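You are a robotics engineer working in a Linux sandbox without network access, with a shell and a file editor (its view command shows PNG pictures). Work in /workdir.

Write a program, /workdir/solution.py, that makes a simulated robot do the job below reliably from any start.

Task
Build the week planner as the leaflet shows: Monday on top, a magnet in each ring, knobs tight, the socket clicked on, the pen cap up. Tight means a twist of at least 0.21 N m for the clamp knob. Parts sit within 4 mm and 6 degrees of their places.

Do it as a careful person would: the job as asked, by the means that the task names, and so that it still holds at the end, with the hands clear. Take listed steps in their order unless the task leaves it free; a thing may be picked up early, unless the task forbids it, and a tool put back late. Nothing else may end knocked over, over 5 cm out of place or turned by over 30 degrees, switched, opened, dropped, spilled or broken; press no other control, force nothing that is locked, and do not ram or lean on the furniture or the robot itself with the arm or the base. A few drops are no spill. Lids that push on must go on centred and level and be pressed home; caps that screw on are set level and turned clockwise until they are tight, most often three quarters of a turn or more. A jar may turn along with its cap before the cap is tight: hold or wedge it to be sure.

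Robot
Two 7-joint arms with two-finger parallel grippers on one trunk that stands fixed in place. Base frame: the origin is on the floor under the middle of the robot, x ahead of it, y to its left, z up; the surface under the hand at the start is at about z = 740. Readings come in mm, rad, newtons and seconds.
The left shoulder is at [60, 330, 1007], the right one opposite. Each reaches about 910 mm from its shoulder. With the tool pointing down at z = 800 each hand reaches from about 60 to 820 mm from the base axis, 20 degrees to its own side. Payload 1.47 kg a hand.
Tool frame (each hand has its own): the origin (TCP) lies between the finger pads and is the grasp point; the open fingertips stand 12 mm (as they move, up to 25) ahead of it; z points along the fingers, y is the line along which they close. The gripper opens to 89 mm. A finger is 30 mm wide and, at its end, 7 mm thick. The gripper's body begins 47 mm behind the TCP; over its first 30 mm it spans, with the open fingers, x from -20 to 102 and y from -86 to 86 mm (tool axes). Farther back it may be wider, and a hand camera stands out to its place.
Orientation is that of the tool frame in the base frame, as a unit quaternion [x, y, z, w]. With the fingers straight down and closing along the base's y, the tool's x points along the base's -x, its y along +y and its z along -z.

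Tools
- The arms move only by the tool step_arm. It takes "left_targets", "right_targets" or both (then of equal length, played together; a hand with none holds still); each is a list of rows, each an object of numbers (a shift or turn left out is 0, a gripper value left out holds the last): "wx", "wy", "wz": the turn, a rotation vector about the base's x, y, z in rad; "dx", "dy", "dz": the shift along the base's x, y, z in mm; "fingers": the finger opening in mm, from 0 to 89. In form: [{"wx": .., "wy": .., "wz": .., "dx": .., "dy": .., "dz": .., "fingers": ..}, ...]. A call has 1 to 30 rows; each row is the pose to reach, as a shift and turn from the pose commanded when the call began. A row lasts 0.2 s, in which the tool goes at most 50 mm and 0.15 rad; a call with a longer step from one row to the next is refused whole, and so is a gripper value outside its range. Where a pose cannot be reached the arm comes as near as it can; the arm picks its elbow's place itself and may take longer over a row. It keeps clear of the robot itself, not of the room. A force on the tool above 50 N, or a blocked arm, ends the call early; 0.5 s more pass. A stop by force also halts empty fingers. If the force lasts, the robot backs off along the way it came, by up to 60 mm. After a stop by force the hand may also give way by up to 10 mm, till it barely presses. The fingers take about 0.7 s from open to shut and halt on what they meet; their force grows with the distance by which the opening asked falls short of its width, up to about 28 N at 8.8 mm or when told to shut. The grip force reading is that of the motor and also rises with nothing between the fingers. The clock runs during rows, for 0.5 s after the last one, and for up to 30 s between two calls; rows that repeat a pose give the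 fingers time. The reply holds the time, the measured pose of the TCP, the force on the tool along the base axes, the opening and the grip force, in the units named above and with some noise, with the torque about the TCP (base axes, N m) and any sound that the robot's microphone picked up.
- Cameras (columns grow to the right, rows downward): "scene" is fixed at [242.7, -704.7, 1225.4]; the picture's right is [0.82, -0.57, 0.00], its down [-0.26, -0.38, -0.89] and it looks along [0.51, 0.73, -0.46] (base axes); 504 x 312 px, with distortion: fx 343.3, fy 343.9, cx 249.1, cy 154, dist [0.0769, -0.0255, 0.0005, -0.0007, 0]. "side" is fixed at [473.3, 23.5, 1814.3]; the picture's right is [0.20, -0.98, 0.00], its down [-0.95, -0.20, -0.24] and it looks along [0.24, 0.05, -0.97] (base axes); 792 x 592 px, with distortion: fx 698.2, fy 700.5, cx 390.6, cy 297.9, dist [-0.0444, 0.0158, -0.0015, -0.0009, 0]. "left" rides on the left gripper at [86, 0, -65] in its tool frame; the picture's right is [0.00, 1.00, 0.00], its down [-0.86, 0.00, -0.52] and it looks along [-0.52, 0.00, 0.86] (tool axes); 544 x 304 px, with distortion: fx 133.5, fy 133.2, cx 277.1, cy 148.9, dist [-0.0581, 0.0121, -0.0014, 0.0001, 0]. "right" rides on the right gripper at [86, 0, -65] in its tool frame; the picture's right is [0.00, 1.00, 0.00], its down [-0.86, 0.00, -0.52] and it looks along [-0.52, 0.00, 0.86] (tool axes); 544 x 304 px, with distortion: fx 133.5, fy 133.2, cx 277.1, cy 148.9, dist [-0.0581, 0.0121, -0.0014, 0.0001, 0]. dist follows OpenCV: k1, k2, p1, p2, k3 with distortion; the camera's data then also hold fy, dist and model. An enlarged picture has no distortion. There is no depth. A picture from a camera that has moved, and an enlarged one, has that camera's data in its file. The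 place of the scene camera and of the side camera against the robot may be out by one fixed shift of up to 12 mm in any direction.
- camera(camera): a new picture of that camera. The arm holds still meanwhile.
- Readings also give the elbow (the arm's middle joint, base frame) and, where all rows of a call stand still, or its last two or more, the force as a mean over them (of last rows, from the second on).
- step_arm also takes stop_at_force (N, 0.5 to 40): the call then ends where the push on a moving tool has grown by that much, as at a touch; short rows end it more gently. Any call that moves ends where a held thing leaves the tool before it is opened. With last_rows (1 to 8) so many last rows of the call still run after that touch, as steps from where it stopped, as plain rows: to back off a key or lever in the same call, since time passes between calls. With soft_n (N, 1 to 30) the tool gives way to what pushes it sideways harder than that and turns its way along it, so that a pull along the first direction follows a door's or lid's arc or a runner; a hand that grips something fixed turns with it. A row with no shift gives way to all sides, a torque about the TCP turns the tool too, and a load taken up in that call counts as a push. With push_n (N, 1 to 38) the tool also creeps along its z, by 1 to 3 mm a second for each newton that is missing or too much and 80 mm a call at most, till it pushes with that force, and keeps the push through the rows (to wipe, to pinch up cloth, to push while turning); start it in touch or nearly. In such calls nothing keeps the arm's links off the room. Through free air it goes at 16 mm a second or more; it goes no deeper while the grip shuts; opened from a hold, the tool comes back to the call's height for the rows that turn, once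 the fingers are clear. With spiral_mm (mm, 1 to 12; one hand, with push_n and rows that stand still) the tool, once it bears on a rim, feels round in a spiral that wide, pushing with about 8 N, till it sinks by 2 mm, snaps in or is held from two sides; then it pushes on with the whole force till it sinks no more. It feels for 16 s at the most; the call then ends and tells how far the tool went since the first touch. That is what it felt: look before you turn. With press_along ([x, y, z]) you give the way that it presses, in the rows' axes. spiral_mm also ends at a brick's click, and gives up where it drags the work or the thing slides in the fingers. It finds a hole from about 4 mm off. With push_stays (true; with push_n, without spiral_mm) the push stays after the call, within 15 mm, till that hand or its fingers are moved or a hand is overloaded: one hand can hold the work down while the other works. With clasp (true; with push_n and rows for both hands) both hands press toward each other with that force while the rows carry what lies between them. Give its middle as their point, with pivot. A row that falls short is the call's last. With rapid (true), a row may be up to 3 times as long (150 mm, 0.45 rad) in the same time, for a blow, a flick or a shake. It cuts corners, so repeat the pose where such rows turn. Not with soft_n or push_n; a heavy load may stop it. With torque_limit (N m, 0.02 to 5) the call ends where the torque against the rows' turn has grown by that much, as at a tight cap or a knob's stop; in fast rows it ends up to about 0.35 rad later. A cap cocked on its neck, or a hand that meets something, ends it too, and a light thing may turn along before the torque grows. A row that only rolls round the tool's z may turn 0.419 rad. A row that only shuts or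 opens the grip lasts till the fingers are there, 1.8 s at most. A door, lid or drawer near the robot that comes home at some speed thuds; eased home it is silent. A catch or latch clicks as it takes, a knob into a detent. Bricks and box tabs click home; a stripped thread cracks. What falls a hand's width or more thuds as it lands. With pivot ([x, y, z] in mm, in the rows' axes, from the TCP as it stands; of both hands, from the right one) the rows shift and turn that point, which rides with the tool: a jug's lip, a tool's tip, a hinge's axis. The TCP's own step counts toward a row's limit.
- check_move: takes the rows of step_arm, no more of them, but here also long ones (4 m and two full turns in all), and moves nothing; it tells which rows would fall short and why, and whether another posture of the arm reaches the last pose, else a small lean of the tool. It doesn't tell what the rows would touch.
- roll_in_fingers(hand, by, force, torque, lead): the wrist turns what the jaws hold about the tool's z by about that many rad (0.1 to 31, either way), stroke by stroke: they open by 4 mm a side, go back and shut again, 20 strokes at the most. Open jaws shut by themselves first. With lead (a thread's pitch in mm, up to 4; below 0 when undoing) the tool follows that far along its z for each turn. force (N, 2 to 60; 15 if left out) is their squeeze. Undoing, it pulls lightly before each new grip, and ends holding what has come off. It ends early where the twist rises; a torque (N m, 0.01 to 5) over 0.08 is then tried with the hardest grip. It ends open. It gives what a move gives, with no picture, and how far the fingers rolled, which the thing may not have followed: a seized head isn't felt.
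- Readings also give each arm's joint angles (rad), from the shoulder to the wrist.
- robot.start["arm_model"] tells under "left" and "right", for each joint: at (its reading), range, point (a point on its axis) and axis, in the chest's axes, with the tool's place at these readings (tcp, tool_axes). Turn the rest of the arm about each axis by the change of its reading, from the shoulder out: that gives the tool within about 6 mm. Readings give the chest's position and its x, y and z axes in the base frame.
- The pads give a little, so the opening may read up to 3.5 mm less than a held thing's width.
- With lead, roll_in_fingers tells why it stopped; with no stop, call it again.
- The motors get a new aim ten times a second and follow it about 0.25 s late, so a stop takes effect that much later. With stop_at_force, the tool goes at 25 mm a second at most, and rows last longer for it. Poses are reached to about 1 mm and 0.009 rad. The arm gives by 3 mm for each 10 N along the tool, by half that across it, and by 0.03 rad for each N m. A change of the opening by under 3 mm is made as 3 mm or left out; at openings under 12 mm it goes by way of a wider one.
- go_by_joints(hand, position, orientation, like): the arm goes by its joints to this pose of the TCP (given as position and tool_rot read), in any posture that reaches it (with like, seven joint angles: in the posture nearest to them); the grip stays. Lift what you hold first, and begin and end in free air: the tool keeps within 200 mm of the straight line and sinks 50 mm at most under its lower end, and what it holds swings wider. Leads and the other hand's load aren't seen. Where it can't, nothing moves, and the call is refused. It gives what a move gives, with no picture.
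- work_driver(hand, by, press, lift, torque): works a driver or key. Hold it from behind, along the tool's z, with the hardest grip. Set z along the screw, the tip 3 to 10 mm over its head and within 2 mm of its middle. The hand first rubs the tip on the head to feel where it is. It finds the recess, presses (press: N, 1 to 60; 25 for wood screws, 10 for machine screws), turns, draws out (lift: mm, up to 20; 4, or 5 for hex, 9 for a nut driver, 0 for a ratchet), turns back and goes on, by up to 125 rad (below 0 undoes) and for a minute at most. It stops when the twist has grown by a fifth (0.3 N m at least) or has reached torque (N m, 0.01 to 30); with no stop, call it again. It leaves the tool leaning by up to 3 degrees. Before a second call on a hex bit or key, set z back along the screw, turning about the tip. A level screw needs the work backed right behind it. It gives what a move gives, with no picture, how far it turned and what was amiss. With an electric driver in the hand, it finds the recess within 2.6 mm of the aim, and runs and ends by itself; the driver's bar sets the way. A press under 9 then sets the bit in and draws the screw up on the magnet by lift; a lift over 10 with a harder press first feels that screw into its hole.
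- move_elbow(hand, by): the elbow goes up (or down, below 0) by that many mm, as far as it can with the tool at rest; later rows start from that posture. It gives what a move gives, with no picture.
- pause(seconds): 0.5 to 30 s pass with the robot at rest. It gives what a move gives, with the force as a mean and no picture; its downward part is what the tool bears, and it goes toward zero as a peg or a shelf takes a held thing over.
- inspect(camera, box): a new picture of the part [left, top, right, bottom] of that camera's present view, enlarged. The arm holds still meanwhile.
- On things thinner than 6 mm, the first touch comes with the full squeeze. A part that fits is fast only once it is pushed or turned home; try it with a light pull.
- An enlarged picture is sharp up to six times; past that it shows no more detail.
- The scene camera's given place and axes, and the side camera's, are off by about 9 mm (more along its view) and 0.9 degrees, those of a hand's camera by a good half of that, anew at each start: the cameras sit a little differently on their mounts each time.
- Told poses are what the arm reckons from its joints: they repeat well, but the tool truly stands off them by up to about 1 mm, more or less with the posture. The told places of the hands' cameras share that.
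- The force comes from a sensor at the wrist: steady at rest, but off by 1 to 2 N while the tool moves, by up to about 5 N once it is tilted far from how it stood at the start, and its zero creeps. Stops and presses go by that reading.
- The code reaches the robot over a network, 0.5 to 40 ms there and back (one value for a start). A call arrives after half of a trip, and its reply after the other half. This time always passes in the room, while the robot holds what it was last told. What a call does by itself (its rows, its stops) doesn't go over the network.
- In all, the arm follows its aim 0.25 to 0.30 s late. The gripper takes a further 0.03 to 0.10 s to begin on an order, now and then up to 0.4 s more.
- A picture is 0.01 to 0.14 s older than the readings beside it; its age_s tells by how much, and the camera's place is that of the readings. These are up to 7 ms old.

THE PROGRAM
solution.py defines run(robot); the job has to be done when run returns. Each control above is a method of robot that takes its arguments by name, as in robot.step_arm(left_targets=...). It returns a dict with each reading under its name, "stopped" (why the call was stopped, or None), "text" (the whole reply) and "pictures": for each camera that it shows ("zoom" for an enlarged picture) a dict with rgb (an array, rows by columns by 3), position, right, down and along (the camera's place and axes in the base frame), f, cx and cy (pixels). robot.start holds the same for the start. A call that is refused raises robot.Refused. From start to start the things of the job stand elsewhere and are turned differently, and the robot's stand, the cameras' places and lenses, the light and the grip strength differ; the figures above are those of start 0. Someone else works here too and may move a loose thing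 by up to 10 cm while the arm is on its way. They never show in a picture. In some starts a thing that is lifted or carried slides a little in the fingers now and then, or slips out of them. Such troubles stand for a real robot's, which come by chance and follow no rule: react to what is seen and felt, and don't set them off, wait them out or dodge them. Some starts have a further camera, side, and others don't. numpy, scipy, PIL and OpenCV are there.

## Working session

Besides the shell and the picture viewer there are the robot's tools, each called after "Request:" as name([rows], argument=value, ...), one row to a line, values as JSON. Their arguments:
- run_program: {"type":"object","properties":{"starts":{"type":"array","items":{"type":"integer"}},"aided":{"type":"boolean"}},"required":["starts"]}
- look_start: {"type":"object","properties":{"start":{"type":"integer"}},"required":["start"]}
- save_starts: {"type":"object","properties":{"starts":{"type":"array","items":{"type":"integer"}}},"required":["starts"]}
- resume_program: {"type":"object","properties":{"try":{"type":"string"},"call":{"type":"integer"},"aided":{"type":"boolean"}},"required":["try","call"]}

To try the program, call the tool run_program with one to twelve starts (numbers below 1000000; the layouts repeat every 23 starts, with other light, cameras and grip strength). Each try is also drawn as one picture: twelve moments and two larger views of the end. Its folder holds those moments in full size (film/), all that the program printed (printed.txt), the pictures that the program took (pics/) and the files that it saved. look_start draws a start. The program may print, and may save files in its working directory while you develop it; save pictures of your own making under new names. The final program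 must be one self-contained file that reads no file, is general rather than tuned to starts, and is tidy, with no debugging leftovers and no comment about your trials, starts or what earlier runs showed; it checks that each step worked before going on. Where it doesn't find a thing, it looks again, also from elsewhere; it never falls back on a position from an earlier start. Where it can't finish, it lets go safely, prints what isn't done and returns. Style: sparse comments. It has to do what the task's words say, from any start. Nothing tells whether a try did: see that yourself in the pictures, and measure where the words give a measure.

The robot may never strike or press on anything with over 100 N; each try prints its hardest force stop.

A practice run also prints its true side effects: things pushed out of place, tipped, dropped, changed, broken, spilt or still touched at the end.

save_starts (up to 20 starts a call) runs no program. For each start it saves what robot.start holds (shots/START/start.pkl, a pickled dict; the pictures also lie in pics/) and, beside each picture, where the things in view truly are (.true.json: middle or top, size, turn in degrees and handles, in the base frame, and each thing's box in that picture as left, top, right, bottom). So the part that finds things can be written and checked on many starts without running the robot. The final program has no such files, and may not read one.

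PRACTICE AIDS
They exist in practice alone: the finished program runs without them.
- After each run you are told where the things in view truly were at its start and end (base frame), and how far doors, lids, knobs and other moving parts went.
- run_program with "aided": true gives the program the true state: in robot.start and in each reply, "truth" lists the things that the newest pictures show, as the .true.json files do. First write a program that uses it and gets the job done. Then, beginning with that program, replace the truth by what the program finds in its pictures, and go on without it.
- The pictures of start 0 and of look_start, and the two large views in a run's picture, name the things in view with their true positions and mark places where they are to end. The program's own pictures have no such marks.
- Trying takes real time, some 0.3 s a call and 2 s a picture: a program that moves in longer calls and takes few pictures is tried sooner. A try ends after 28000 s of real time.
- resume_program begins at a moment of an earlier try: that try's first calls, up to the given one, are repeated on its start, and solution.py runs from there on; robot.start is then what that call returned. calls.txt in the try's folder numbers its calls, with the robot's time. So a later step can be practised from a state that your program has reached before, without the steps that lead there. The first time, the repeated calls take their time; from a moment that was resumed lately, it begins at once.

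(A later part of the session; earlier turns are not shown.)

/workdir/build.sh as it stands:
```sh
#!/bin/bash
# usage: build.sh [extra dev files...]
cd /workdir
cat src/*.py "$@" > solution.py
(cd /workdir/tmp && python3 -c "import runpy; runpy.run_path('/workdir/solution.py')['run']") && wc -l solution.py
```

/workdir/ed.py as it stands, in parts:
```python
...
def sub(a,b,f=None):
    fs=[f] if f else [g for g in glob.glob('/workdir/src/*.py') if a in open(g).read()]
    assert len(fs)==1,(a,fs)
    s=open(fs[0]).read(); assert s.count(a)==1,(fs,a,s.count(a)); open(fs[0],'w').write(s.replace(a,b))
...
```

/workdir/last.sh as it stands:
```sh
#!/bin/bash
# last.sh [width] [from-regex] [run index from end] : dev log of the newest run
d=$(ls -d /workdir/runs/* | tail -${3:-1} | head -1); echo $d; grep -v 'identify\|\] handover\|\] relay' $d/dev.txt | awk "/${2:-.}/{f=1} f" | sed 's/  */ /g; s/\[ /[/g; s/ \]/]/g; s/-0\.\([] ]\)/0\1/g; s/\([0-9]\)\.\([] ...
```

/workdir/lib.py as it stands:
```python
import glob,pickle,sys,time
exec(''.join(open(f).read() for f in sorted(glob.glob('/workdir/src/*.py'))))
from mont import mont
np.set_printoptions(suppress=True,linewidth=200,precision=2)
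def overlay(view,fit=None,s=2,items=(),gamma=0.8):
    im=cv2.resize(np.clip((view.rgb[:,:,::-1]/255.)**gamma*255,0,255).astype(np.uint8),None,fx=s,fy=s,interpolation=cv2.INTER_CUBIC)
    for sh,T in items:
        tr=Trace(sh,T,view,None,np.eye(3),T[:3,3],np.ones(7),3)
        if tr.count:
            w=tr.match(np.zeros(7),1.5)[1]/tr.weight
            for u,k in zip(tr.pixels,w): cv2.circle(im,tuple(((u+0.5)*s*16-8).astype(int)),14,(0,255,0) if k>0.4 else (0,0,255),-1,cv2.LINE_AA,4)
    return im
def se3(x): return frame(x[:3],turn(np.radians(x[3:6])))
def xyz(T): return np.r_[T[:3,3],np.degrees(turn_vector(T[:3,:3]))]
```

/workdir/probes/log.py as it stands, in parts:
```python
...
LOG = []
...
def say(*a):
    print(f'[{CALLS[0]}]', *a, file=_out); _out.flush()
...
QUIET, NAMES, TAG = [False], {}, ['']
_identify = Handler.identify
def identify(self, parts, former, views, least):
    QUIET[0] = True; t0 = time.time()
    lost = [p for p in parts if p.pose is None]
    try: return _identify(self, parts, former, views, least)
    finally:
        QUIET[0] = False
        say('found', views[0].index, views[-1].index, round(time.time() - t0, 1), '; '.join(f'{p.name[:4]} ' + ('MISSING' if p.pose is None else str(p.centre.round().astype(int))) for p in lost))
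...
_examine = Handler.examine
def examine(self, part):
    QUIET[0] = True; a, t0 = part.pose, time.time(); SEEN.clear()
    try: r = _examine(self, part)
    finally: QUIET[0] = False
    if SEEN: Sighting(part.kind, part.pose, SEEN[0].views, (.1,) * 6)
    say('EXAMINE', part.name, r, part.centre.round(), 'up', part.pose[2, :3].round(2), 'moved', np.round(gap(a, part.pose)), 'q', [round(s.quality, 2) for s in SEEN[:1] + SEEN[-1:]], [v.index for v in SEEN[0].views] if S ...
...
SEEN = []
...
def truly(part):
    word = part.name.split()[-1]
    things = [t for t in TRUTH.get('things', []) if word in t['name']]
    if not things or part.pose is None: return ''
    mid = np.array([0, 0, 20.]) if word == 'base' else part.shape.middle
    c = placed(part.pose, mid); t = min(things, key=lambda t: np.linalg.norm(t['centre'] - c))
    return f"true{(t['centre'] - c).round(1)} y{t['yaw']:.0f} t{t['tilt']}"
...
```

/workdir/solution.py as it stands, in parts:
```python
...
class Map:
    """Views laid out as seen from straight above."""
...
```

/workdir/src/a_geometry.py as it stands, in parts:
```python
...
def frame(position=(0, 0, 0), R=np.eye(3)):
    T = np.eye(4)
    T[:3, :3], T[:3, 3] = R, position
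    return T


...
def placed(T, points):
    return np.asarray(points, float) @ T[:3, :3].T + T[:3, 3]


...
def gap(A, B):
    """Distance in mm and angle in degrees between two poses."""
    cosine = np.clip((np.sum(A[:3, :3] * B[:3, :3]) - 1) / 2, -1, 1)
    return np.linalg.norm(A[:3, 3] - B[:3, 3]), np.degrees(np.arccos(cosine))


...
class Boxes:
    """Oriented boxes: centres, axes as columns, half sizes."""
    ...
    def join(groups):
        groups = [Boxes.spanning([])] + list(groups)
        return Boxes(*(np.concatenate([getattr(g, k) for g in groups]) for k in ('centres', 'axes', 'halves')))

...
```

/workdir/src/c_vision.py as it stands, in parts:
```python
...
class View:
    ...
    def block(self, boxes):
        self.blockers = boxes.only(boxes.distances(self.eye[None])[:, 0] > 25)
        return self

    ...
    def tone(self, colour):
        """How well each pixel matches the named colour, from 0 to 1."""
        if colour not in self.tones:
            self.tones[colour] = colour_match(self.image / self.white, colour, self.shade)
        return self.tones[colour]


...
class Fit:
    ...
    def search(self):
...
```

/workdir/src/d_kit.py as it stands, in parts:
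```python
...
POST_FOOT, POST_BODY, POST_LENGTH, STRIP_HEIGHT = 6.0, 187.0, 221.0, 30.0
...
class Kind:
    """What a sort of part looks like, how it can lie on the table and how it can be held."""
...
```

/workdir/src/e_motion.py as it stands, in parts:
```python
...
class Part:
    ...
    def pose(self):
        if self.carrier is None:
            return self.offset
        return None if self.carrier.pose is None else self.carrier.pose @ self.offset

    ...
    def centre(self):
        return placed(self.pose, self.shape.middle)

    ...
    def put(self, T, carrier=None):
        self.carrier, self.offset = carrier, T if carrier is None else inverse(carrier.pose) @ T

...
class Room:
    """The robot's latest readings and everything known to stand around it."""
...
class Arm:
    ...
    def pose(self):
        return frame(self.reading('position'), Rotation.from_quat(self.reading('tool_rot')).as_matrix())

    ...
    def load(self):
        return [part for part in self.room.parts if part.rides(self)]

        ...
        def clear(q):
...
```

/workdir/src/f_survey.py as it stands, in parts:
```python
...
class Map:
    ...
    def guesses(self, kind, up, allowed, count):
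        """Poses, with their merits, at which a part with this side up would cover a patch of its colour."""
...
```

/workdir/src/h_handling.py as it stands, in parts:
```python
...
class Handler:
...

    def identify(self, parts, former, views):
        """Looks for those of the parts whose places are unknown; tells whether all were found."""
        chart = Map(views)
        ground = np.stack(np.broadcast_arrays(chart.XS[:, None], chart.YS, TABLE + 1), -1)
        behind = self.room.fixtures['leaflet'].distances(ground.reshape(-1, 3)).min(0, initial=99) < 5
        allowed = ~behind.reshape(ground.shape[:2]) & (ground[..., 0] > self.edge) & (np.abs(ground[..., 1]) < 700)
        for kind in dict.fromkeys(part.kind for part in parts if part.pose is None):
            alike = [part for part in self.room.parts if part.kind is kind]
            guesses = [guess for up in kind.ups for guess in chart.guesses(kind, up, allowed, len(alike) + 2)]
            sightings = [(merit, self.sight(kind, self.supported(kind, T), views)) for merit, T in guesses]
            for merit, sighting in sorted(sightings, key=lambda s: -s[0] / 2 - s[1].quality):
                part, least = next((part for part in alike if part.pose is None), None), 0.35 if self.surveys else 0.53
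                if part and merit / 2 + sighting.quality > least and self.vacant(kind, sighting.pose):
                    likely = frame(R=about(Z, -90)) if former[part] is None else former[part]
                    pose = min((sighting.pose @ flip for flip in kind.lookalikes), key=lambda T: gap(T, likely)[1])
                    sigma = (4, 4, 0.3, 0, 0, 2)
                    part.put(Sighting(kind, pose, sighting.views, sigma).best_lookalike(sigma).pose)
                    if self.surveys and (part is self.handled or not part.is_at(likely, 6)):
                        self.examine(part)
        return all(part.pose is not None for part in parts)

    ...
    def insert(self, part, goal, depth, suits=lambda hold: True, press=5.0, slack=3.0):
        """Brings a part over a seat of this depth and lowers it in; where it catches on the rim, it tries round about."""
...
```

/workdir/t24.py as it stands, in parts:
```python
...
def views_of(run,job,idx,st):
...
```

```bash
cd /workdir && cat probes/log.py probes/drop.py probes/p19.py cfg.py ev.sh
```

```text
import pickle, os, time, traceback
LOG = []
_out = open('dev.txt', 'w')
np.set_printoptions(suppress=True, linewidth=200, precision=2, legacy='1.25')
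CALLS = [0]
def say(*a):
    print(f'[{CALLS[0]}]', *a, file=_out); _out.flush()
def xyz(T): return np.r_[T[:3,3],np.degrees(turn_vector(T[:3,:3]))]
_call = Room.call
def call(self, control, **k):
    try: r = _call(self, control, **k)
    except Trouble as e:
        say('REFUSED', control, {a: np.round(b, 2) for a, b in k.items() if a in ('position', 'like')}, self.readings.get(k.get('hand', 'left') + '_joint angles'), str(e)[:200]); CALLS[0] += 1; raise
    CALLS[0] += 1
    if r.get('truth') and control == 'inspect': TRUTH['things'] = r['truth']['things'] if isinstance(r['truth'], dict) else r['truth']
    extra = [l for l in r['text'].split('\n') if not l.startswith(('t:', 'left_', 'right_', 'chest', 'left joints', 'right joints')) and 'joints allow' not in l and 'stops so far' not in l] if control not in ('inspect', 'camera') else []
    if (r.get('stopped') or extra) and not (len(extra) == 1 and 'as much as was asked' in extra[0]): say('  ~', control, ' | '.join(extra).replace('the force on the tool changed by as much as was asked; the commanded pose now lies on the row\'s line, as far along as the tool got', 'TOUCH')[:300])
    return r
Room.call = call
_picture = Arm.picture
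def picture(self, points=None, least=91):
    v = _picture(self, points, least); v.index = len(LOG)
    LOG.append(dict(rgb=v.rgb, f=v.f, cx=v.centre[0], cy=v.centre[1], pose=v.pose, tool=self.pose, hand=self.hand, w=self.width, tag=TAG[0], mount=self.mount, white=self.white, call=CALLS[0], fits=[], view=v))
    return v
Arm.picture = picture
_sighting = Sighting.__init__
def sighting(self, kind, guess, views, sigma, *a, **k):
    _sighting(self, kind, guess, views, sigma, *a, **k)
    SEEN[1:] = [self]
    if not QUIET[0]:
        name = NAMES.get(id(kind))
        for v in views: LOG[v.index]['fits'].append((name, guess, self.pose, sigma, a))
        say('  see', name, [v.index for v in views], 'q %.2f s %.2f n %d mm %.2f' % (self.quality, self.fit.score, self.fit.count, self.mismatch), 'd', placed(self.pose, kind.shape.middle) - placed(guess, kind.shape.middle), np.degrees(turn_vector(self.pose[:3,:3] @ guess[:3,:3].T)))
Sighting.__init__ = sighting
QUIET, NAMES, TAG = [False], {}, ['']
_identify = Handler.identify
def identify(self, parts, former, views, least):
    QUIET[0] = True; t0 = time.time()
    lost = [p for p in parts if p.pose is None]
    try: return _identify(self, parts, former, views, least)
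    finally:
        QUIET[0] = False
        say('found', views[0].index, views[-1].index, round(time.time() - t0, 1), '; '.join(f'{p.name[:4]} ' + ('MISSING' if p.pose is None else str(p.centre.round().astype(int))) for p in lost))
Handler.identify = identify
_examine = Handler.examine
def examine(self, part):
    QUIET[0] = True; a, t0 = part.pose, time.time(); SEEN.clear()
    try: r = _examine(self, part)
    finally: QUIET[0] = False
    if SEEN: Sighting(part.kind, part.pose, SEEN[0].views, (.1,) * 6)
    say('EXAMINE', part.name, r, part.centre.round(), 'up', part.pose[2, :3].round(2), 'moved', np.round(gap(a, part.pose)), 'q', [round(s.quality, 2) for s in SEEN[:1] + SEEN[-1:]], [v.index for v in SEEN[0].views] if SEEN else '', truly(part), '%.0fs' % (time.time() - t0)); return r
Handler.examine = examine
SEEN = []
_gone = Handler.gone
def gone(self, part, views):
    QUIET[0] = True
    try: return _gone(self, part, views)
    finally: QUIET[0] = False
Handler.gone = gone
def traced(cls, name, show):
    f = getattr(cls, name)
    def g(self, *a, **k):
        t0 = time.time(); r = f(self, *a, **k); say(name, show(self, r, *a), '%.1fs' % (time.time() - t0)); return r
    setattr(cls, name, g)
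def pose_words(T):
    z = T[:3, 2]; return f'{T[:3,3].round().astype(int)} z{z.round(2)} x{T[:3,0].round(1)}'
def leg_words(legs): return ' + '.join(f'{l.take.arm.hand} c{l.cost:.1f} h{l.take.hold.tool[:3,3].round()} o{l.take.opening} {pose_words(l.take.pose @ l.take.grasp)} -> {pose_words(l.leave.pose @ l.leave.grasp)}' for l in legs) or 'NONE'
traced(Planner, 'relay', lambda s, r, *a: s.part.name + ' ' + leg_words(r)); traced(Planner, 'handover', lambda s, r, *a: s.part.name + ' ' + leg_words(r))
_take = Handler.take
def take(self, part, leg):
    say('TAKE', part.name, leg_words([leg])); _take(self, part, leg); say('  held', leg.take.arm.width, truly(part))
Handler.take = take
TRUTH = {}
def truly(part):
    word = part.name.split()[-1]
    things = [t for t in TRUTH.get('things', []) if word in t['name']]
    if not things or part.pose is None: return ''
    mid = np.array([0, 0, 20.]) if word == 'base' else part.shape.middle
    c = placed(part.pose, mid); t = min(things, key=lambda t: np.linalg.norm(t['centre'] - c))
    return f"true{(t['centre'] - c).round(1)} y{t['yaw']:.0f} t{t['tilt']}"
_lower = Handler.lower
def lower(part, goal, *a, **k):
    arm = part.carrier; _line = arm.line; rec = []
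    def line(T, *a, **k):
        s = _line(T, *a, **k); rec.append((xyz(inverse(goal) @ part.pose), arm.wrench)); return s
    arm.line = line
    try: return _lower(part, goal, *a, **k)
    finally:
        del arm.line
        rest = rec[0][1]; W = np.array([(w - rest).ravel() for _, w in rec[1:]])
        say('  lower end', rec[-1][0].round(1), 'F', W[-1].round(1), 'steps', len(rec), 'maxlat %.1f maxT %.2f' % (np.abs(W[:, :2]).max(), np.abs(W[:, 3:]).max()), 'Fz', ' '.join('%.0f:%.0f' % (p[2], (w[0] - rest[0]) @ goal[:3, 2]) for p, w in rec[2:] if abs((w[0] - rest[0]) @ goal[:3, 2]) > 1))
Handler.lower = staticmethod(lower)
_line_up = Handler.line_up
def line_up(self, part, seat):
    r = _line_up(self, part, seat); say('  lined', r, truly(part), 'base', truly(self.base)); return r
Handler.line_up = line_up
_confirm = Handler.confirm
def confirm(self, arm, part):
    try: return _confirm(self, arm, part)
    finally: say('  CONFIRM', part.name, truly(part), 'base', truly(self.base))
Handler.confirm = confirm
_fit = Fit.__init__
def fit(self, shots, guess, sigma, *a, **k):
    _fit(self, shots, guess, sigma, *a, **k)
    if shots[0][0].spacing == 2.5:
        v = shots[0][1]; c = k.get('pivot'); c = guess[:3, 3] if c is None else c
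        LOG[v.index]['built'] = (vars(shots[0][0]), self.pose)
        say('  site', v.index, 'q %.2f n %d' % (self.score, self.count), 'd', placed(self.pose @ inverse(guess), c) - c, np.degrees(turn_vector(self.pose[:3,:3] @ guess[:3,:3].T)), 'eye', v.eye.round())
Fit.__init__ = fit
_trouble = Trouble.__init__
def trouble(self, *a): _trouble(self, *a); say('TROUBLE', str(self)[:150])
Trouble.__init__ = trouble
def save():
    for p in LOG: v = p.pop('view'); p['blockers'] = vars(v.blockers); p['pose2'] = v.pose
    for p in LOG:
        if 'built' in p: p['built'] = ({k: v for k, v in p['built'][0].items() if k not in ('boxes', 'rows')}, p['built'][1])
    for p in LOG: p['rgb'] = cv2.imencode('.jpg', np.ascontiguousarray(p['rgb']), [cv2.IMWRITE_JPEG_QUALITY, 97, cv2.IMWRITE_JPEG_SAMPLING_FACTOR, cv2.IMWRITE_JPEG_SAMPLING_FACTOR_444])[1].tobytes()
    pickle.dump(LOG, open('log.pkl', 'wb'))
def cube(c, r): return np.array(c) + r * np.array(list(itertools.product((-1, 1), repeat=3)))
def plain(job, v):
    if isinstance(v, Part): return ('@part', job.room.parts.index(v))
    if isinstance(v, Arm): return ('@arm', v.hand)
    if isinstance(v, Boxes): return ('@boxes', vars(v))
    if isinstance(v, Hold): return ('@hold', vars(v))
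    if isinstance(v, dict): return {k: plain(job, x) for k, x in v.items()}
    if isinstance(v, list): return [plain(job, x) for x in v]
    return v
def live(job, v):
    if isinstance(v, tuple) and len(v) == 2 and isinstance(v[0], str) and v[0][0] == '@':
        return job.room.parts[v[1]] if v[0] == '@part' else getattr(job.room, v[1]) if v[0] == '@arm' else Hold(**v[1]) if v[0] == '@hold' else Boxes(**v[1])
    if isinstance(v, dict): return {k: live(job, x) for k, x in v.items()}
    if isinstance(v, list): return [live(job, x) for x in v]
    return v
def state(job):
    drop = ('room', 'robot', 'kind', 'shape', 'chain', 'lens', 'readings', 'arms', 'steps', 'attempt')
    return [(o, {k: v for k, v in vars(o).items() if k not in drop}) for o in [job, job.room, *job.room.arms, *job.room.parts]]
def checkpoint(job, name):
    st = {k: v for k, v in START[0].items() if k != 'truth'}; st['pictures'] = {h: dict(st['pictures'][h], rgb=np.zeros(st['pictures'][h]['rgb'].shape[:2] + (0,))) for h in ('left', 'right')}
    pickle.dump((CALLS[0], st, {k: v for k, v in job.room.readings.items() if k not in ('pictures', 'truth')}, [plain(job, d) for o, d in state(job)]), open(f'ck_{CALLS[0]}.pkl', 'wb'))
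    pass
START, T0 = [None], time.time()
def make_job(robot, resume=None):
    if resume:
        CALLS[0], st, readings, states = pickle.load(open(f'/workdir/runs/{resume[0]}/ck_{resume[1]}.pkl', 'rb'))
        class Shim:
            start = st
            def __getattr__(s, n): return getattr(robot, n)
        job = Job(Shim()); START[0] = st
        job.room.readings.update(readings); job.room.readings.update(robot.start)
        for (o, _), d in zip(state(job), states): vars(o).update(live(job, d))
    else:
        job = Job(robot); START[0] = robot.start
    NAMES.update({id(p.kind): i for i, p in enumerate(job.room.parts)}); NAMES.update({id(p.kind): p.name.split()[-1] if 'strip' not in p.name else p.kind.colour for p in job.room.parts})
    return job
src_run = run
def run(robot):
    try: main(robot)
    except Exception: say('CRASH', ' | '.join(l.strip() for l in traceback.format_exc().split('\n') if '~~' not in l and '^^' not in l)[-700:]); print('crash')
    finally: save()
DROP = dict(p=0, rng=None, done=[], only=None, armed=None)
_take2 = Handler.take
def take(self, part, leg):
    DROP['armed'] = None
    _take2(self, part, leg)
    if DROP['p'] and DROP['done'].count(part) < 1 and DROP['rng'].uniform() < DROP['p'] and (not DROP['only'] or any(w in part.name for w in DROP['only'])):
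        DROP['armed'] = [part, int(DROP['rng'].integers(1, DROP['rows']))]
Handler.take = take
_glide = Arm.glide
def glide(self, path, T):
    if not DROP['armed'] or DROP['armed'][0] not in self.load: return _glide(self, path, T)
    def rows(poses, *a, **k):
        part, n = DROP['armed']
        n = min(n, len(poses) - 1) if gap(poses[-1], T)[0] < 1 else n
        if n >= len(poses): DROP['armed'][1] -= len(poses); return Arm.rows(self, poses, *a, **k)
        poses, w, rs = poses[:n + 3], self.width, []
        for i, P in enumerate(poses):
            rs.append(dict(zip(('dx', 'dy', 'dz', 'wx', 'wy', 'wz'), np.r_[P[:3, 3] - self.aim[:3, 3], turn_vector(P[:3, :3] @ self.aim[:3, :3].T)].round(5).tolist())))
            if i >= n: rs[-1]['fingers'] = float(min(w + 7, 89))
        at = poses[min(n + 1, len(poses) - 1)] @ part.offset
        self.room.call('step_arm', **{f'{self.hand}_targets': rs}); self.aim = self.pose
        Arm.rows(self, [self.aim] * 3); Arm.rows(self, [self.aim] * 2, max(w - 12, 0))
        DROP['armed'] = None; DROP['done'].append(part)
        say('DROPPED', part.name, placed(at, part.shape.middle).round(), 'up', at[2, :3].round(1), 'width', self.width)
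        return 'dropped'
    self.rows = rows
    try: return _glide(self, path, T)
    finally: del self.rows
Arm.glide = glide
def drops(p, seed, only=None, rows=12): DROP.update(p=p, rng=np.random.default_rng(seed), only=only, rows=rows)
import json
_creep, CREEPS = Arm.creep, []
def creep(self, way, force, steps, rest):
    a = self.pose; r = _creep(self, way, force, steps, rest); CREEPS.append('%s%.1f' % ('T' if r else 'f', (self.pose - a)[:3, 3] @ way)); return r
Arm.creep = creep
_press_on = Job.press_on
def press_on(arm, seated, out, rest, sag):
    r = _press_on(arm, seated, out, rest, sag); say('  press_on', *CREEPS, (arm.pose - seated)[:3, 3].round(1), (arm.wrench[0] - rest).round(1)); CREEPS.clear(); return r
Job.press_on = staticmethod(press_on)
_stick = Job.stick_magnet
def stick(self, level):
    _stick(self, level); ring = self.strips[level].pose @ self.rings[level]
    if TRUTH:
        m, s = (min((t for t in TRUTH['things'] if w in t['name']), key=lambda t: np.linalg.norm(t['centre'] - ring[:3, 3]), default=None) for w in ('magnet', 'strip'))
        if m and s: say('  MAGNET', ((m['centre'] - ring[:3, 3]) - (s['centre'] - self.strips[level].centre)).round(1), 'tilt', m['tilt'], 'yaw', round(m['yaw'] % 180))
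Job.stick_magnet = stick
_click = Job.click_socket
def click(self):
    rec = []
    def c(*a, **k): r = Room.call(self.room, *a, **k); rec.append(max((a.wrench[0][2], a.pose[2, 3]) for a in self.room.arms)); return r
    self.room.call = c
    try: return _click(self)
    finally: del self.room.call; say('  socket', self.room.snaps, ' '.join('%.0f:%.1f' % (f, z - TABLE) for f, z in rec if f > 3))
Job.click_socket = click
def crash(): say('CRASH', ' | '.join(l.strip() for l in traceback.format_exc().split('\n') if '~~' not in l and '^^' not in l)[-500:])
def main(robot):
    global Job
    cfg = json.load(open('/workdir/cfg.json'))
    job = make_job(robot, cfg.get('resume')); N = int(os.getcwd().split('start')[-1]); S = list(job.steps()); attempt = job.attempt
    def logged(step, *a):
        i = next(i for i, s in enumerate(S) if s[1:] == (step, *a))
        say('STEP', i, S[i][0], 't', round(job.room.readings['t']), 'real', round(time.time() - T0)); attempt(step, *a); checkpoint(job, '')
    job.attempt = logged
    def go(*ix):
        for i in ix: job.attempt(*S[i][1:])
    def whole(first=0):
        global Job
        real, Job, job.steps = Job, lambda robot: job, lambda: S[first:]
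        try: src_run(robot)
        finally: Job = real
        say('END t', round(job.room.readings['t']), 'real', round(time.time() - T0))
    def tolerant(first=0):
        for i in range(first, len(S)):
            try: go(i)
            except (Trouble, DeadEnd) as e:
                say('FAILED', i, e); print('FAILED', i, e)
                if i < 10: break
                job.recover()
        job.stand_clear(); say('END t', round(job.room.readings['t']), 'real', round(time.time() - T0))
    for line in cfg['steps']:
        try: exec(line, dict(globals(), job=job, N=N, go=go, whole=whole, tolerant=tolerant))
        except Exception: crash()
import sys, json
a=sys.argv[1:]; res=None
if a[0][0]=='@': r,c=a[0][1:].split(':'); res=[r,int(c)]; a=a[1:]
json.dump(dict(resume=res,steps=a),open('/workdir/cfg.json','w'))
#!/bin/bash
# ev.sh [n runs] [width] : notable events of the newest runs
for k in $(seq ${1:-2} -1 1); do /workdir/last.sh ${2:-150} . $k | grep '^/\|DROPPED\|TROUBLE\|EXAMINE\|FAILED\|CRASH\|END\|MAGNET\|REFUSED\|left the tool\|MISSING\|socket [0-9]' | grep -v 'stopped on its way' | sed 's/; the commanded pose.*//; s/go_by_joints\|step_arm//'; done
```

```bash
cd /workdir && cat ed.py && cat t24.py && cat t13.py | head -40 && cat d2.sh && cat dry.py | head -120 && free -g && nproc
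```

```text
import glob
def sub(a,b,f=None):
    fs=[f] if f else [g for g in glob.glob('/workdir/src/*.py') if a in open(g).read()]
    assert len(fs)==1,(a,fs)
    s=open(fs[0]).read(); assert s.count(a)==1,(fs,a,s.count(a)); open(fs[0],'w').write(s.replace(a,b))
def span(a,b,new):
    """replace from the start of a up to the start of b (b=None: end of file)"""
    fs=[g for g in glob.glob('/workdir/src/*.py') if a in open(g).read()]; assert len(fs)==1,(a,fs)
    s=open(fs[0]).read(); assert s.count(a)==1,(a,s.count(a)); i=s.index(a); j=len(s) if b is None else s.index(b,i+1); open(fs[0],'w').write(s[:i]+new+s[j:])
"""offline test of fallen_sighting on EXAMINE lines"""
import os,sys,re,json; A=sys.argv[1:]; sys.argv=['x']
from dry import *
import lib; lib.Sighting=Sighting
def views_of(run,job,idx,st):
    fs=sorted(glob.glob(f'/workdir/runs/{run}*/pics/*zoom*.png'),key=lambda f:int(f.split('/')[-1].split('_')[0])); out=[]
    for i in idx:
        j=json.load(open(fs[i][:-3]+'json')); j['rgb']=cv2.imread(fs[i])[:,:,::-1]
        out.append((j,frame(j['position'],Rotation.from_matrix(np.c_[j['right'],j['down'],j['along']]).as_matrix())))
    arm=job.room.left if np.mean([C[1,3] for _,C in out])>job.base.centre[1] else job.room.right; vs=[]
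    for j,C in out:
        tool=C@inverse(getattr(st,arm.hand).mount); v=View(j,tool@arm.mount,arm.white); v.shade=0.4; vs.append(v.block(Boxes.join([gripper_boxes(89).at(tool),job.room.fixtures['leaflet']])))
    return vs
ims=[]
for run in A:
    cks=sorted(int(f.split('_')[-1][:-4]) for f in glob.glob(f'/workdir/runs/{run}*/ck_*.pkl')); seen=[]
    for l in open(glob.glob(f'/workdir/runs/{run}*/dev.txt')[0]):
        m=re.match(r'\[(\d+)\] EXAMINE (.*) (True|False) \[(.*?)\] up \[(.*?)\].* q \[(.*?)\] \[(.*?)\] (true\[(.*?)\] y(\S+) t(\d+))?',l)
        if not m or not re.search(os.environ.get('ONLY','.'),m[2]): continue
        c=np.array(m[4].split(),float)
        if sum(n==m[2] and np.linalg.norm(c-o)<14 for n,o in seen)>=2: continue
        seen.append((m[2],c)); job=load(run,max(k for k in cks if k<int(m[1]))); part=next(p for p in job.room.parts if p.name==m[2]); kind=part.kind
        vs=views_of(run,job,eval(m[7]),Room(job.room.robot)); t0=time.time()
        for v in vs: v.shade=0.9 if kind.colour=='light' else 0.4
        chart=Map(vs); near=np.hypot(chart.XS[:,None]-c[0],chart.YS-c[1])<(150 if np.ptp(kind.shape.corners,axis=0).max()>100 else 30)
        g=[x for up in kind.ups for x in chart.guesses(kind,up,near,1)]; T=max(g,key=lambda x:x[0])[1] if g else kind.resting(kind.ups[0],*c[:2])
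        T=shifted(T,(c-placed(T,kind.shape.middle))*[1,1,0])
        s=fallen_sighting(kind,T,vs,job.edge+3,job.room.random); p=placed(s.pose,kind.shape.middle)
        print(len(ims),m[1],m[2][:6],'q %.2f (%s) mm %.2f'%(s.quality,m[6].split()[-1],s.mismatch),p.round().astype(int),'up',s.pose[2,:3].round(1),(c+np.array(m[9].split(),float)-p).round() if m[8] else '',m[11] or '','%.0fs'%(time.time()-t0),flush=True)
        im=cv2.resize(overlay(vs[0],items=[(kind.shape,s.pose)]),(320,180),interpolation=cv2.INTER_AREA); cv2.putText(im,str(len(ims)),(3,18),0,.6,(0,255,255),2); ims.append(im)
ims+=[0*ims[0]]*(-len(ims)%5); cv2.imwrite('/workdir/tmp/m.png',np.vstack([np.hstack(ims[i:i+5]) for i in range(0,len(ims),5)]))
from t12 import *
import json
def truth(n):
    out={}
    for f in glob.glob(f'/workdir/shots/{n%23}/pics/*.true.json'):
        d=json.load(open(f)); d=d if isinstance(d,list) else d.get('things',d)
        for t in d:
            out[tuple(t['centre'])]=t
    return out
def check(run,verbose=False):
    n=int(run.split('start')[1]); V=views(run)
    idx=[i for i,v in enumerate(V) if abs(v.p['tool'][2,3]-1020)<3][:6]
    if not idx: return
    job,vs,chart=offline(run,idx); t0=time.time(); job.identify(job.room.parts,{p:None for p in job.room.parts},vs,0.53); P=np.array(list(truth(n)))
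    out=[]
    for p in job.room.parts:
        if p.pose is None: out.append(p.name+' MISSING'); continue
        d=np.linalg.norm(P-p.centre,axis=1).min(); R=p.pose[:3,:3]; nm=p.name.split()[-1]
        ok={'base':R[1,0]<-.8,'post':R[0,2]>.9 and R[1,0]<-.9,'rail':abs(R[2,2])>.9,'strip':R[1,0]<-.8 and R[2,2]>.9,'pen':R[1,2]<-.9}.get(nm,R[2,2]>.9)
        if not ok or (d>3.5 and nm not in('knob','socket')): out.append(f'{p.name} d{d:.1f} x{R[:,0].round(1)} z{R[:,2].round(1)}')
    print(run,'%.0fs'%(time.time()-t0),'; '.join(out))
if __name__=='__main__':
    for run in sys.argv[1:]: check(run)
#!/bin/bash
# d2.sh layouts... : dry runs on two cores
export OMP_NUM_THREADS=1 OPENBLAS_NUM_THREADS=1; cd /workdir
printf '%s\n' "$@" | xargs -P 2 -I{} sh -c 'python3 dry.py {} 2>&1 | tail -5' | cut -c1-600
"""dry.py LAYOUT.. : kinematic rehearsal without vision"""
from t20 import *
import traceback
LAY=pickle.load(open('/workdir/layouts.pkl','rb')); VERB='v' in sys.argv
def say(*a):
    if VERB: print('   ',*a)
import lib; lib.say=lambda *a: None
class Dry(FakeRobot):
    class Refused(Exception): pass
    def __init__(s,n): super().__init__(n); s.floor=dict(left=0,right=0); s.t=0; s.calls=0
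    def reply(s,hand,q,T,w=None):
        s.t+=1.5; s.calls+=1
        r={'t':s.t,'stopped':None,'text':'rose to the torque\nheard: snap',hand+'_joint angles':q,hand+'_position':T[:3,3],hand+'_tool_rot':Rotation.from_matrix(T[:3,:3]).as_quat()}
        if w is not None:
            if w>s.floor[hand]: s.floor[hand]=0
            r[hand+'_grip_width']=max(w,s.floor[hand])
        return r
    def go_by_joints(s,hand,position,orientation,like): return s.reply(hand,np.array(like),frame(position,Rotation.from_quat(orientation).as_matrix()))
    def roll_in_fingers(s,hand,**k): a=getattr(s.room,hand); return s.reply(hand,a.joints,a.pose,44)
    def step_arm(s,left_targets=None,right_targets=None,**k):
        a=s.room.left if left_targets else s.room.right; rows=left_targets or right_targets
        P=[frame(a.aim[:3,3]+[r['dx'],r['dy'],r['dz']],turn([r['wx'],r['wy'],r['wz']])@a.aim[:3,:3]) for r in rows]
        tr,good=a.chain.follow([a.joints],P)
        if max(max(np.divide(gap(A,B),(49,8.5))) for A,B in zip([a.aim]+P,P))>1: s.notes.append('LONGROW:'+s.step)
        if not good[0]: s.notes.append('short:'+s.step)
        return s.reply(a.hand,tr[0,-1],P[-1],rows[-1].get('fingers'))
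def pose_words(T): return f'{T[:3,3].round().astype(int)} z{T[:3,2].round(2)} x{T[:3,0].round(1)}'
def leg_words(l): return f'{l.take.arm.hand} c{l.cost:.1f} h{l.take.hold.tool[:3,3].round()} o{l.take.opening} {pose_words(l.take.pose @ l.take.grasp)} -> {pose_words(l.leave.pose @ l.leave.grasp)}'
_take=Handler.take
def take(s,part,leg):
    say('TAKE',part.name,leg_words(leg)); r=s.room.robot; r.takes+=1; g=leg.take.arm.grip
    def grip(o): r.floor[leg.take.arm.hand]=leg.take.hold.width; g(o)
    leg.take.arm.grip=grip
    try: _take(s,part,leg)
    finally: del leg.take.arm.grip
Handler.take=take
nop=lambda *a,**k: None
Handler.look_at=Handler.look_in_hand=Handler.confirm=Handler.survey=nop; Handler.line_up=lambda *a: True
def lower(part,goal,*a,**k): part.carrier.line(goal@inverse(part.offset)); return 0
Handler.lower=staticmethod(lower)
class V0:
    def __init__(s,arm): s.pose=arm.pose@arm.mount
Handler.view_on_site=lambda s,arm,*a: V0(arm)
exec(open('/workdir/dry_hooks.py').read())
def setup(n):
    robot=Dry(n); job=Job(robot); robot.room=room=job.room; robot.notes=[]; robot.takes=0; robot.step=''; L=LAY[n%23]; job.edge=487
    room.fixtures['rack']=Boxes.spanning([[(602,758),y,(TABLE,TABLE+z)] for y,z in (((270,440),4),((270,290),17),((420,440),17))]); room.fixtures['leaflet']=Boxes(**L['leaflet'])
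    by=lambda w:[t for t in L['truth'] if w in t['name']]
    def put(p,t,up,yaw):
        T=p.kind.resting(np.array(up,float),*t['centre'][:2],yaw); p.put(shifted(T,(t['foot_top_z'][0]-TABLE)*Z))
    t=by('base')[0]; job.base.put(frame((*t['centre'][:2],TABLE),about(Z,t['yaw'])))
    for p,t in zip(job.posts,by('post')):
        put(p,t,Y,t['yaw']+90)
        if p.pose[1,0]>0: put(p,t,-Y,t['yaw']+90)
        if p.pose[0,2]<0: p.put(p.pose@p.kind.lookalikes[1])
    put(job.rail,by('rail')[0],Z,by('rail')[0]['yaw'])
    for p,t in zip(job.strips,by('strip')):
        up=Z if t['tilt']<45 else Y if (n%23,p.kind.colour) in ((7,'green'),(12,'pink')) else -Y
        put(p,t,up,t['yaw'])
        if p.pose[1,0]>0: put(p,t,up,t['yaw']+180)
    for p,t in zip(job.magnets,by('magnet')): put(p,t,Z,0)
    t=(by('eraser') or [dict(centre=[860,-340,753],yaw=0,foot_top_z=[740])])[0]; put(job.eraser,t,Z,t['yaw'])
    put(job.pen,dict(centre=[825,320,751],foot_top_z=[743]),X,90)
    if job.pen.pose[1,2]>0: job.pen.put(job.pen.pose@job.pen.kind.lookalikes[1])
    for p,T in zip(job.knobs,L['knobs']+[job.knobs[0].kind.resting(Z,530,-420),job.knobs[0].kind.resting(Z,620,-430)]): p.put(T)
    job.socket.put((L['socket']+[job.socket.kind.resting(Z,740,-350)])[0])
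    job.park(room.left); room.right.travel(frame((600,30,TABLE+280),tool_axes(0,30)))
    return job
def rehearse(n,upto=99):
    job=setup(n); r=job.room.robot; out=[]; t0=time.time()
    for i,(name,step,*a) in enumerate(list(job.steps())[:upto]):
        if i==0: continue
        r.step=str(i); r.takes=0; say('STEP',i,name); t1=time.process_time()
        try: step(*a)
        except Trouble as e:
            out.append(f'{i}:FAIL({e})')
            try: job.recover()
            except Trouble as e: out.append(f'RECOVER({e})'); break
            continue
        if r.takes>1 or time.process_time()-t1>25: out.append(f'{i}:{r.takes}'+(f'/{time.process_time()-t1:.0f}s' if time.process_time()-t1>25 else ''))
    if upto==99: print(n,job.base.pose[:2,3].round(),*out,*set(r.notes),r.calls,f'{time.time()-t0:.0f}s',flush=True)
    return job
if __name__=='__main__':
    for n in sys.argv[1:]:
        if n.isdigit(): rehearse(int(n))
               total        used        free      shared  buff/cache   available
Mem:               3           0           3           0           0           3
Swap:              0           0           0
2
```

```bash
cd /workdir && cp -r src bak/src_07 && python3 - <<'E'
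from ed import sub
f='/workdir/probes/log.py'
sub("""    LOG.append(dict(rgb=v.rgb, f=v.f,""","""    if len(LOG) > 20: settle(LOG[-20])
    LOG.append(dict(rgb=cv2.imencode('.jpg', np.ascontiguousarray(v.rgb), [cv2.IMWRITE_JPEG_QUALITY, 97, cv2.IMWRITE_JPEG_SAMPLING_FACTOR, cv2.IMWRITE_JPEG_SAMPLING_FACTOR_444])[1].tobytes(), f=v.f,""",f)
sub("""def save():
    for p in LOG: v = p.pop('view'); p['blockers'] = vars(v.blockers); p['pose2'] = v.pose
    for p in LOG:
        if 'built' in p: p['built'] = ({k: v for k, v in p['built'][0].items() if k not in ('boxes', 'rows')}, p['built'][1])
    for p in LOG: p['rgb'] = cv2.imencode('.jpg', np.ascontiguousarray(p['rgb']), [cv2.IMWRITE_JPEG_QUALITY, 97, cv2.IMWRITE_JPEG_SAMPLING_FACTOR, cv2.IMWRITE_JPEG_SAMPLING_FACTOR_444])[1].tobytes()
""","""def settle(p):
    v = p.pop('view', None)
    if v: p['blockers'] = vars(v.blockers); p['pose2'] = v.pose; p['shade'] = v.shade
def save():
    for p in LOG: settle(p)
""",f)
sub("LOG[v.index]['built'] = (vars(shots[0][0]), self.pose)","LOG[v.index]['built'] = ({k: x for k, x in vars(shots[0][0]).items() if k not in ('boxes', 'rows')}, self.pose)",f)
sub("def identify(self, parts, former, views, least):","def identify(self, parts, former, views):",f)
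sub("_identify(self, parts, former, views, least)","_identify(self, parts, former, views)",f)
s=open(f).read()
i=s.index("def examine(self, part):"); j=s.index("Handler.examine = examine")
s=s[:i]+'''def examine(self, part):
    a, t0 = part.pose, time.time(); FALLEN.clear(); _examine(self, part)
    for s in FALLEN:
        for v in s.views: LOG[v.index]['fits'].append((NAMES.get(id(part.kind)), a, s.pose, None, ()))
        was = part.pose; part.put(s.pose)
        say('EXAMINE', part.name, was is not None, part.centre.round(), 'up', part.pose[2, :3].round(2), 'moved', np.round(gap(a, part.pose)), 'q', [round(s.quality, 2)], [v.index for v in s.views], truly(part), 'mm %.2f %.0fs' % (s.mismatch, time.time() - t0)); part.put(was)
FALLEN, _fallen = [], fallen_sighting
def fallen_sighting(*a): FALLEN.append(_fallen(*a)); return FALLEN[-1]
'''+s[j:]
s=s.replace("    SEEN[1:] = [self]\n","").replace("SEEN = []\n","")
open(f,'w').write(s)
sub("vs,0.53)","vs)",'/workdir/t13.py')
E
./build.sh probes/log.py probes/drop.py probes/p19.py; ./d2.sh 0 7; ONLY='post|eraser' python3 t24.py 043_start3 043_start5 | ./sq
```

```text
2416 solution.py
0 [624.  36.] 1:4 2:2 11:2 18:2 nolow:16 520 60s
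  drag True [787. 340. 743.] [731. 580. 743.] 1.4s
7 [624.  20.] 1:3 2:2 6:2 7:2 11:2 18:2 nolow:20 568 63s
0 304 post q 0.52 (0.49) mm 0.05 [523 -45 752] up [0.2 1 0] [-1 -1 -1] 90 2s
1 154 post q 0.29 (0.38) mm 0.01 [922 115 779] up [-0.7 -0.7 -0.2] [-306 -335 -28] 90 2s
2 215 post q 0.52 (0.56) mm 0.00 [629 -213 750] up [0 -1 0] [0 -1 1] 90 2s
3 221 post q 0.49 (0.46) mm 0.35 [502 -89 751] up [-1 0 0] [7 -8 0] 90 2s
4 404 post q 0.06 (0.87) mm 0.36 [593 -136 752] up [-1 0 0] [-11 46 22] 107 2s
5 3586 eraser q 0.49 (0.35) mm 0.00 [535 -543 756] up [0 1 0] [1 1 0] 90 1s
```

View /workdir/tmp/m.png

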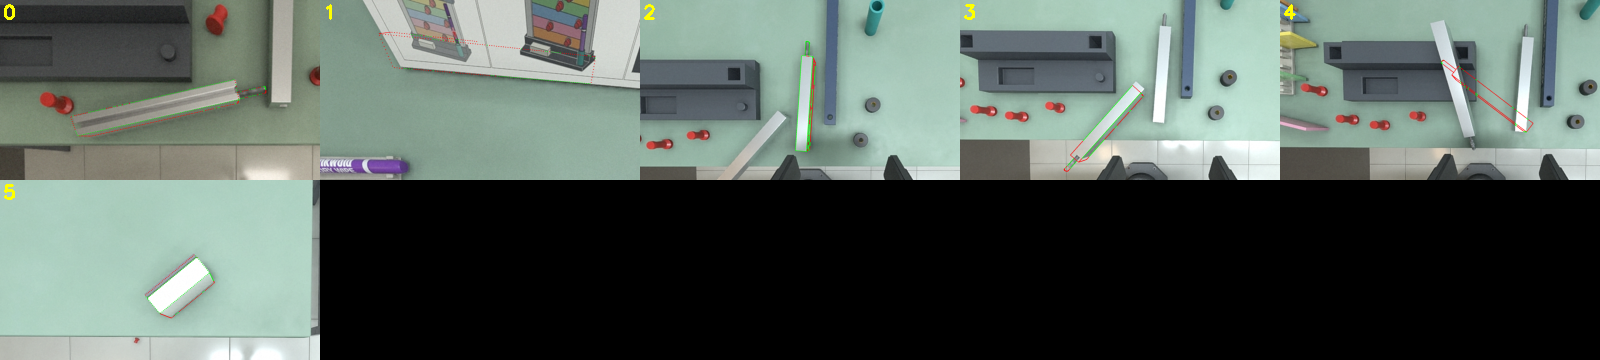

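```bash
cd /workdir && python3 - <<'E'
from ed import sub
sub("        chart=Map(vs); near=","""        for v in vs: v.block(Boxes.join([v.blockers]+[p.boxes for p in job.room.parts if p.kind is kind and p.pose is not None and abs(p.centre[1]+213)<8 and np.linalg.norm(p.centre-c)>30]))
        chart=Map(vs); near=""",'/workdir/t24.py')
E
ONLY='post' python3 t24.py 043_start5 | ./sq
```

```text
0 154 post q 0.29 (0.38) mm 0.01 [922 115 779] up [-0.7 -0.7 -0.2] [-306 -335 -28] 90 2s
1 215 post q 0.44 (0.56) mm 0.00 [596 -211 751] up [0 -1 0] [33 -3 0] 90 2s
2 221 post q 0.49 (0.46) mm 0.35 [502 -89 751] up [-1 0 0] [7 -8 0] 90 2s
3 404 post q 0.03 (0.87) mm 0.00 [582 -147 751] up [1 0 0] [0 58 22] 107 2s
```

```bash
cd /workdir && cat > tmp/x1.py <<'E'
import sys; sys.path.insert(0,'/workdir'); sys.argv=['x']
exec(open('/workdir/t24.py').read().split("ims=[]")[0])
run='043_start5'
l=[l for l in open(glob.glob(f'/workdir/runs/{run}*/dev.txt')[0]) if l.startswith('[404] EXAMINE')][0]; print(l)
idx=eval(re.search(r'q \[.*?\] (\[.*?\])',l)[1])
cks=sorted(int(f.split('_')[-1][:-4]) for f in glob.glob(f'/workdir/runs/{run}*/ck_*.pkl'))
job=load(run,max(k for k in cks if k<404)); kind=job.posts[0].kind
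vs=views_of(run,job,idx,Room(job.room.robot))
for v in vs: v.shade=0.9
chart=Map(vs); near=np.hypot(chart.XS[:,None]-583,chart.YS+89)<150
for m,T in chart.guesses(kind,Y,near&(chart.XS[:,None]>490),3):
    s=fallen_sighting(kind,T,vs,job.edge+3,job.room.random)
    print(round(m,2),placed(T,kind.shape.middle).round(),T[:3,2].round(2),'->',round(s.quality,2),round(s.mismatch,2),placed(s.pose,kind.shape.middle).round(),s.pose[:3,2].round(2),s.pose[2,:3].round(2))
cv2.imwrite('/workdir/tmp/m.png',np.vstack([np.hstack([v.rgb[:,:,::-1] for v in vs]),np.hstack([np.repeat((v.tone('light')*255).astype(np.uint8)[...,None],3,2) for v in vs])]))
E
python3 tmp/x1.py
```

```text
[404] EXAMINE post True [583. -89. 773.] up [-0.96  0.05 -0.29] moved [ 8. 85.] q [0.6, 0.87] [96, 97] true[-0.4 -0.5  0.1] y0 t107 9s

0.64 [ 586. -210.  751.] [ 1.   -0.09  0.  ] -> 0.55 0.15 [ 629. -213.  751.] [ 1.   -0.07  0.  ] [ 0. -1.  0.]
0.46 [618. -92. 751.] [1.   0.09 0.  ] -> 0.51 0.34 [613. -81. 786.] [0.94 0.18 0.29] [-0.26 -0.92  0.29]
0.36 [622. -72. 751.] [0.97 0.26 0.  ] -> 0.55 0.35 [615. -83. 783.] [0.94 0.18 0.29] [-0.96 -0.06  0.29]
```

```bash
cd /workdir && python3 - <<'E'
from ed import sub
sub("""    kind = Kind(shape, 'light', [Y], rolls=4, shiny=True)
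""","""    kind = Kind(shape, 'light', [Y], rolls=4, shiny=True)
    kind.lookalikes += [flip @ frame((POST_LENGTH - POST_BODY) * Z) for flip in kind.lookalikes[1::2]]
""")
E
python3 tmp/x1.py; sed -i 's/ and abs(p.centre\[1\]+213)<8 and np.linalg.norm(p.centre-c)>30/ and abs(p.centre[1]+213)<8 and abs(p.centre[1]-c[1])>30/' t24.py; ONLY='post' python3 t24.py 043_start5 | ./sq; cat t12.py | head -30; ls runs | tail -40 | tr '\n' ' '
```

```text
[404] EXAMINE post True [583. -89. 773.] up [-0.96  0.05 -0.29] moved [ 8. 85.] q [0.6, 0.87] [96, 97] true[-0.4 -0.5  0.1] y0 t107 9s

0.64 [ 586. -210.  751.] [ 1.   -0.09  0.  ] -> 0.55 0.15 [ 629. -213.  751.] [ 1.   -0.07  0.  ] [ 0. -1.  0.]
0.46 [618. -92. 751.] [1.   0.09 0.  ] -> 0.49 0.3 [642. -75. 796.] [0.94 0.18 0.29] [0.26 0.92 0.29]
0.36 [622. -72. 751.] [0.97 0.26 0.  ] -> 0.57 0.19 [583. -89. 773.] [-0.94 -0.18 -0.29] [-0.96  0.06 -0.29]
0 154 post q 0.29 (0.38) mm 0.01 [922 115 779] up [-0.7 -0.7 -0.2] [-306 -335 -28] 90 2s
1 215 post q 0.52 (0.56) mm 0.00 [629 -213 750] up [0 -1 0] [0 -1 1] 90 2s
2 221 post q 0.49 (0.46) mm 0.35 [502 -89 751] up [-1 0 0] [7 -8 0] 90 2s
3 404 post q 0.03 (0.87) mm 0.00 [582 -147 751] up [1 0 0] [0 58 22] 107 2s
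from t10 import *
class FakeRobot:
    def __init__(s,n): s.start=pickle.load(open(f'/workdir/shots/{n}/start.pkl','rb'))
def offline(run,idx,n=0):
    V=views(run); job=Job(FakeRobot(n)); vs=[V[i] for i in idx]
    chart=Map(vs); job.edge=chart.table_edge(); job.room.fixtures.update(leaflet=chart.leaflet(), rack=chart.rack(job.edge))
    return job,vs,chart
if __name__=='__main__':
    for run in ('011_start7','011_start8'):
        V=views(run); print([ (i,v.p['hand'],round(v.f)) for i,v in enumerate(V)][:16])
        idx=[i for i,v in enumerate(V) if abs(v.p['tool'][2,3]-1020)<3][:6]
        job,vs,chart=offline(run,idx)
        ims=[]
        for kind in (job.base.kind,job.posts[0].kind):
            tone=chart.tone(kind.colour,TABLE+16); ims.append(cv2.cvtColor((tone[::-1,::-1]*255).astype(np.uint8),cv2.COLOR_GRAY2BGR))
            for up in kind.ups:
                for T in chart.guesses(kind,up,chart.XS[:,None]<900,4):
                    s=job.sight(kind,T,vs); print(kind.colour,placed(T,kind.shape.middle),placed(s.pose,kind.shape.middle),'%.2f %.2f %.2f'%(s.quality,s.fit.score,kind.fill(s.pose,s.views)))
        mont(ims,2,f'tmp/m{run[-1]}.png')
    mont([cv2.imread('tmp/m7.png'),cv2.imread('tmp/m8.png')],1,'tmp/m.png',1100)
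010_start0 011_start0 011_start4 011_start7 011_start8 012_start0 013_start0 014_start0 015_start0 016_start0 017_start0 018_start0 019_start1 020_start1 021_start0 022_start0 023_start0 024_start0 025_start0 026_start2 027_start9 028_start0 029_start1 030_start9 031_start4 032_start4 033_start4 034_start12 034_start3 035_start12 036_start12 037_start12 038_start12 039_start12 041_start3 041_start8 042_start0 042_start7 043_start3 043_start5 
```

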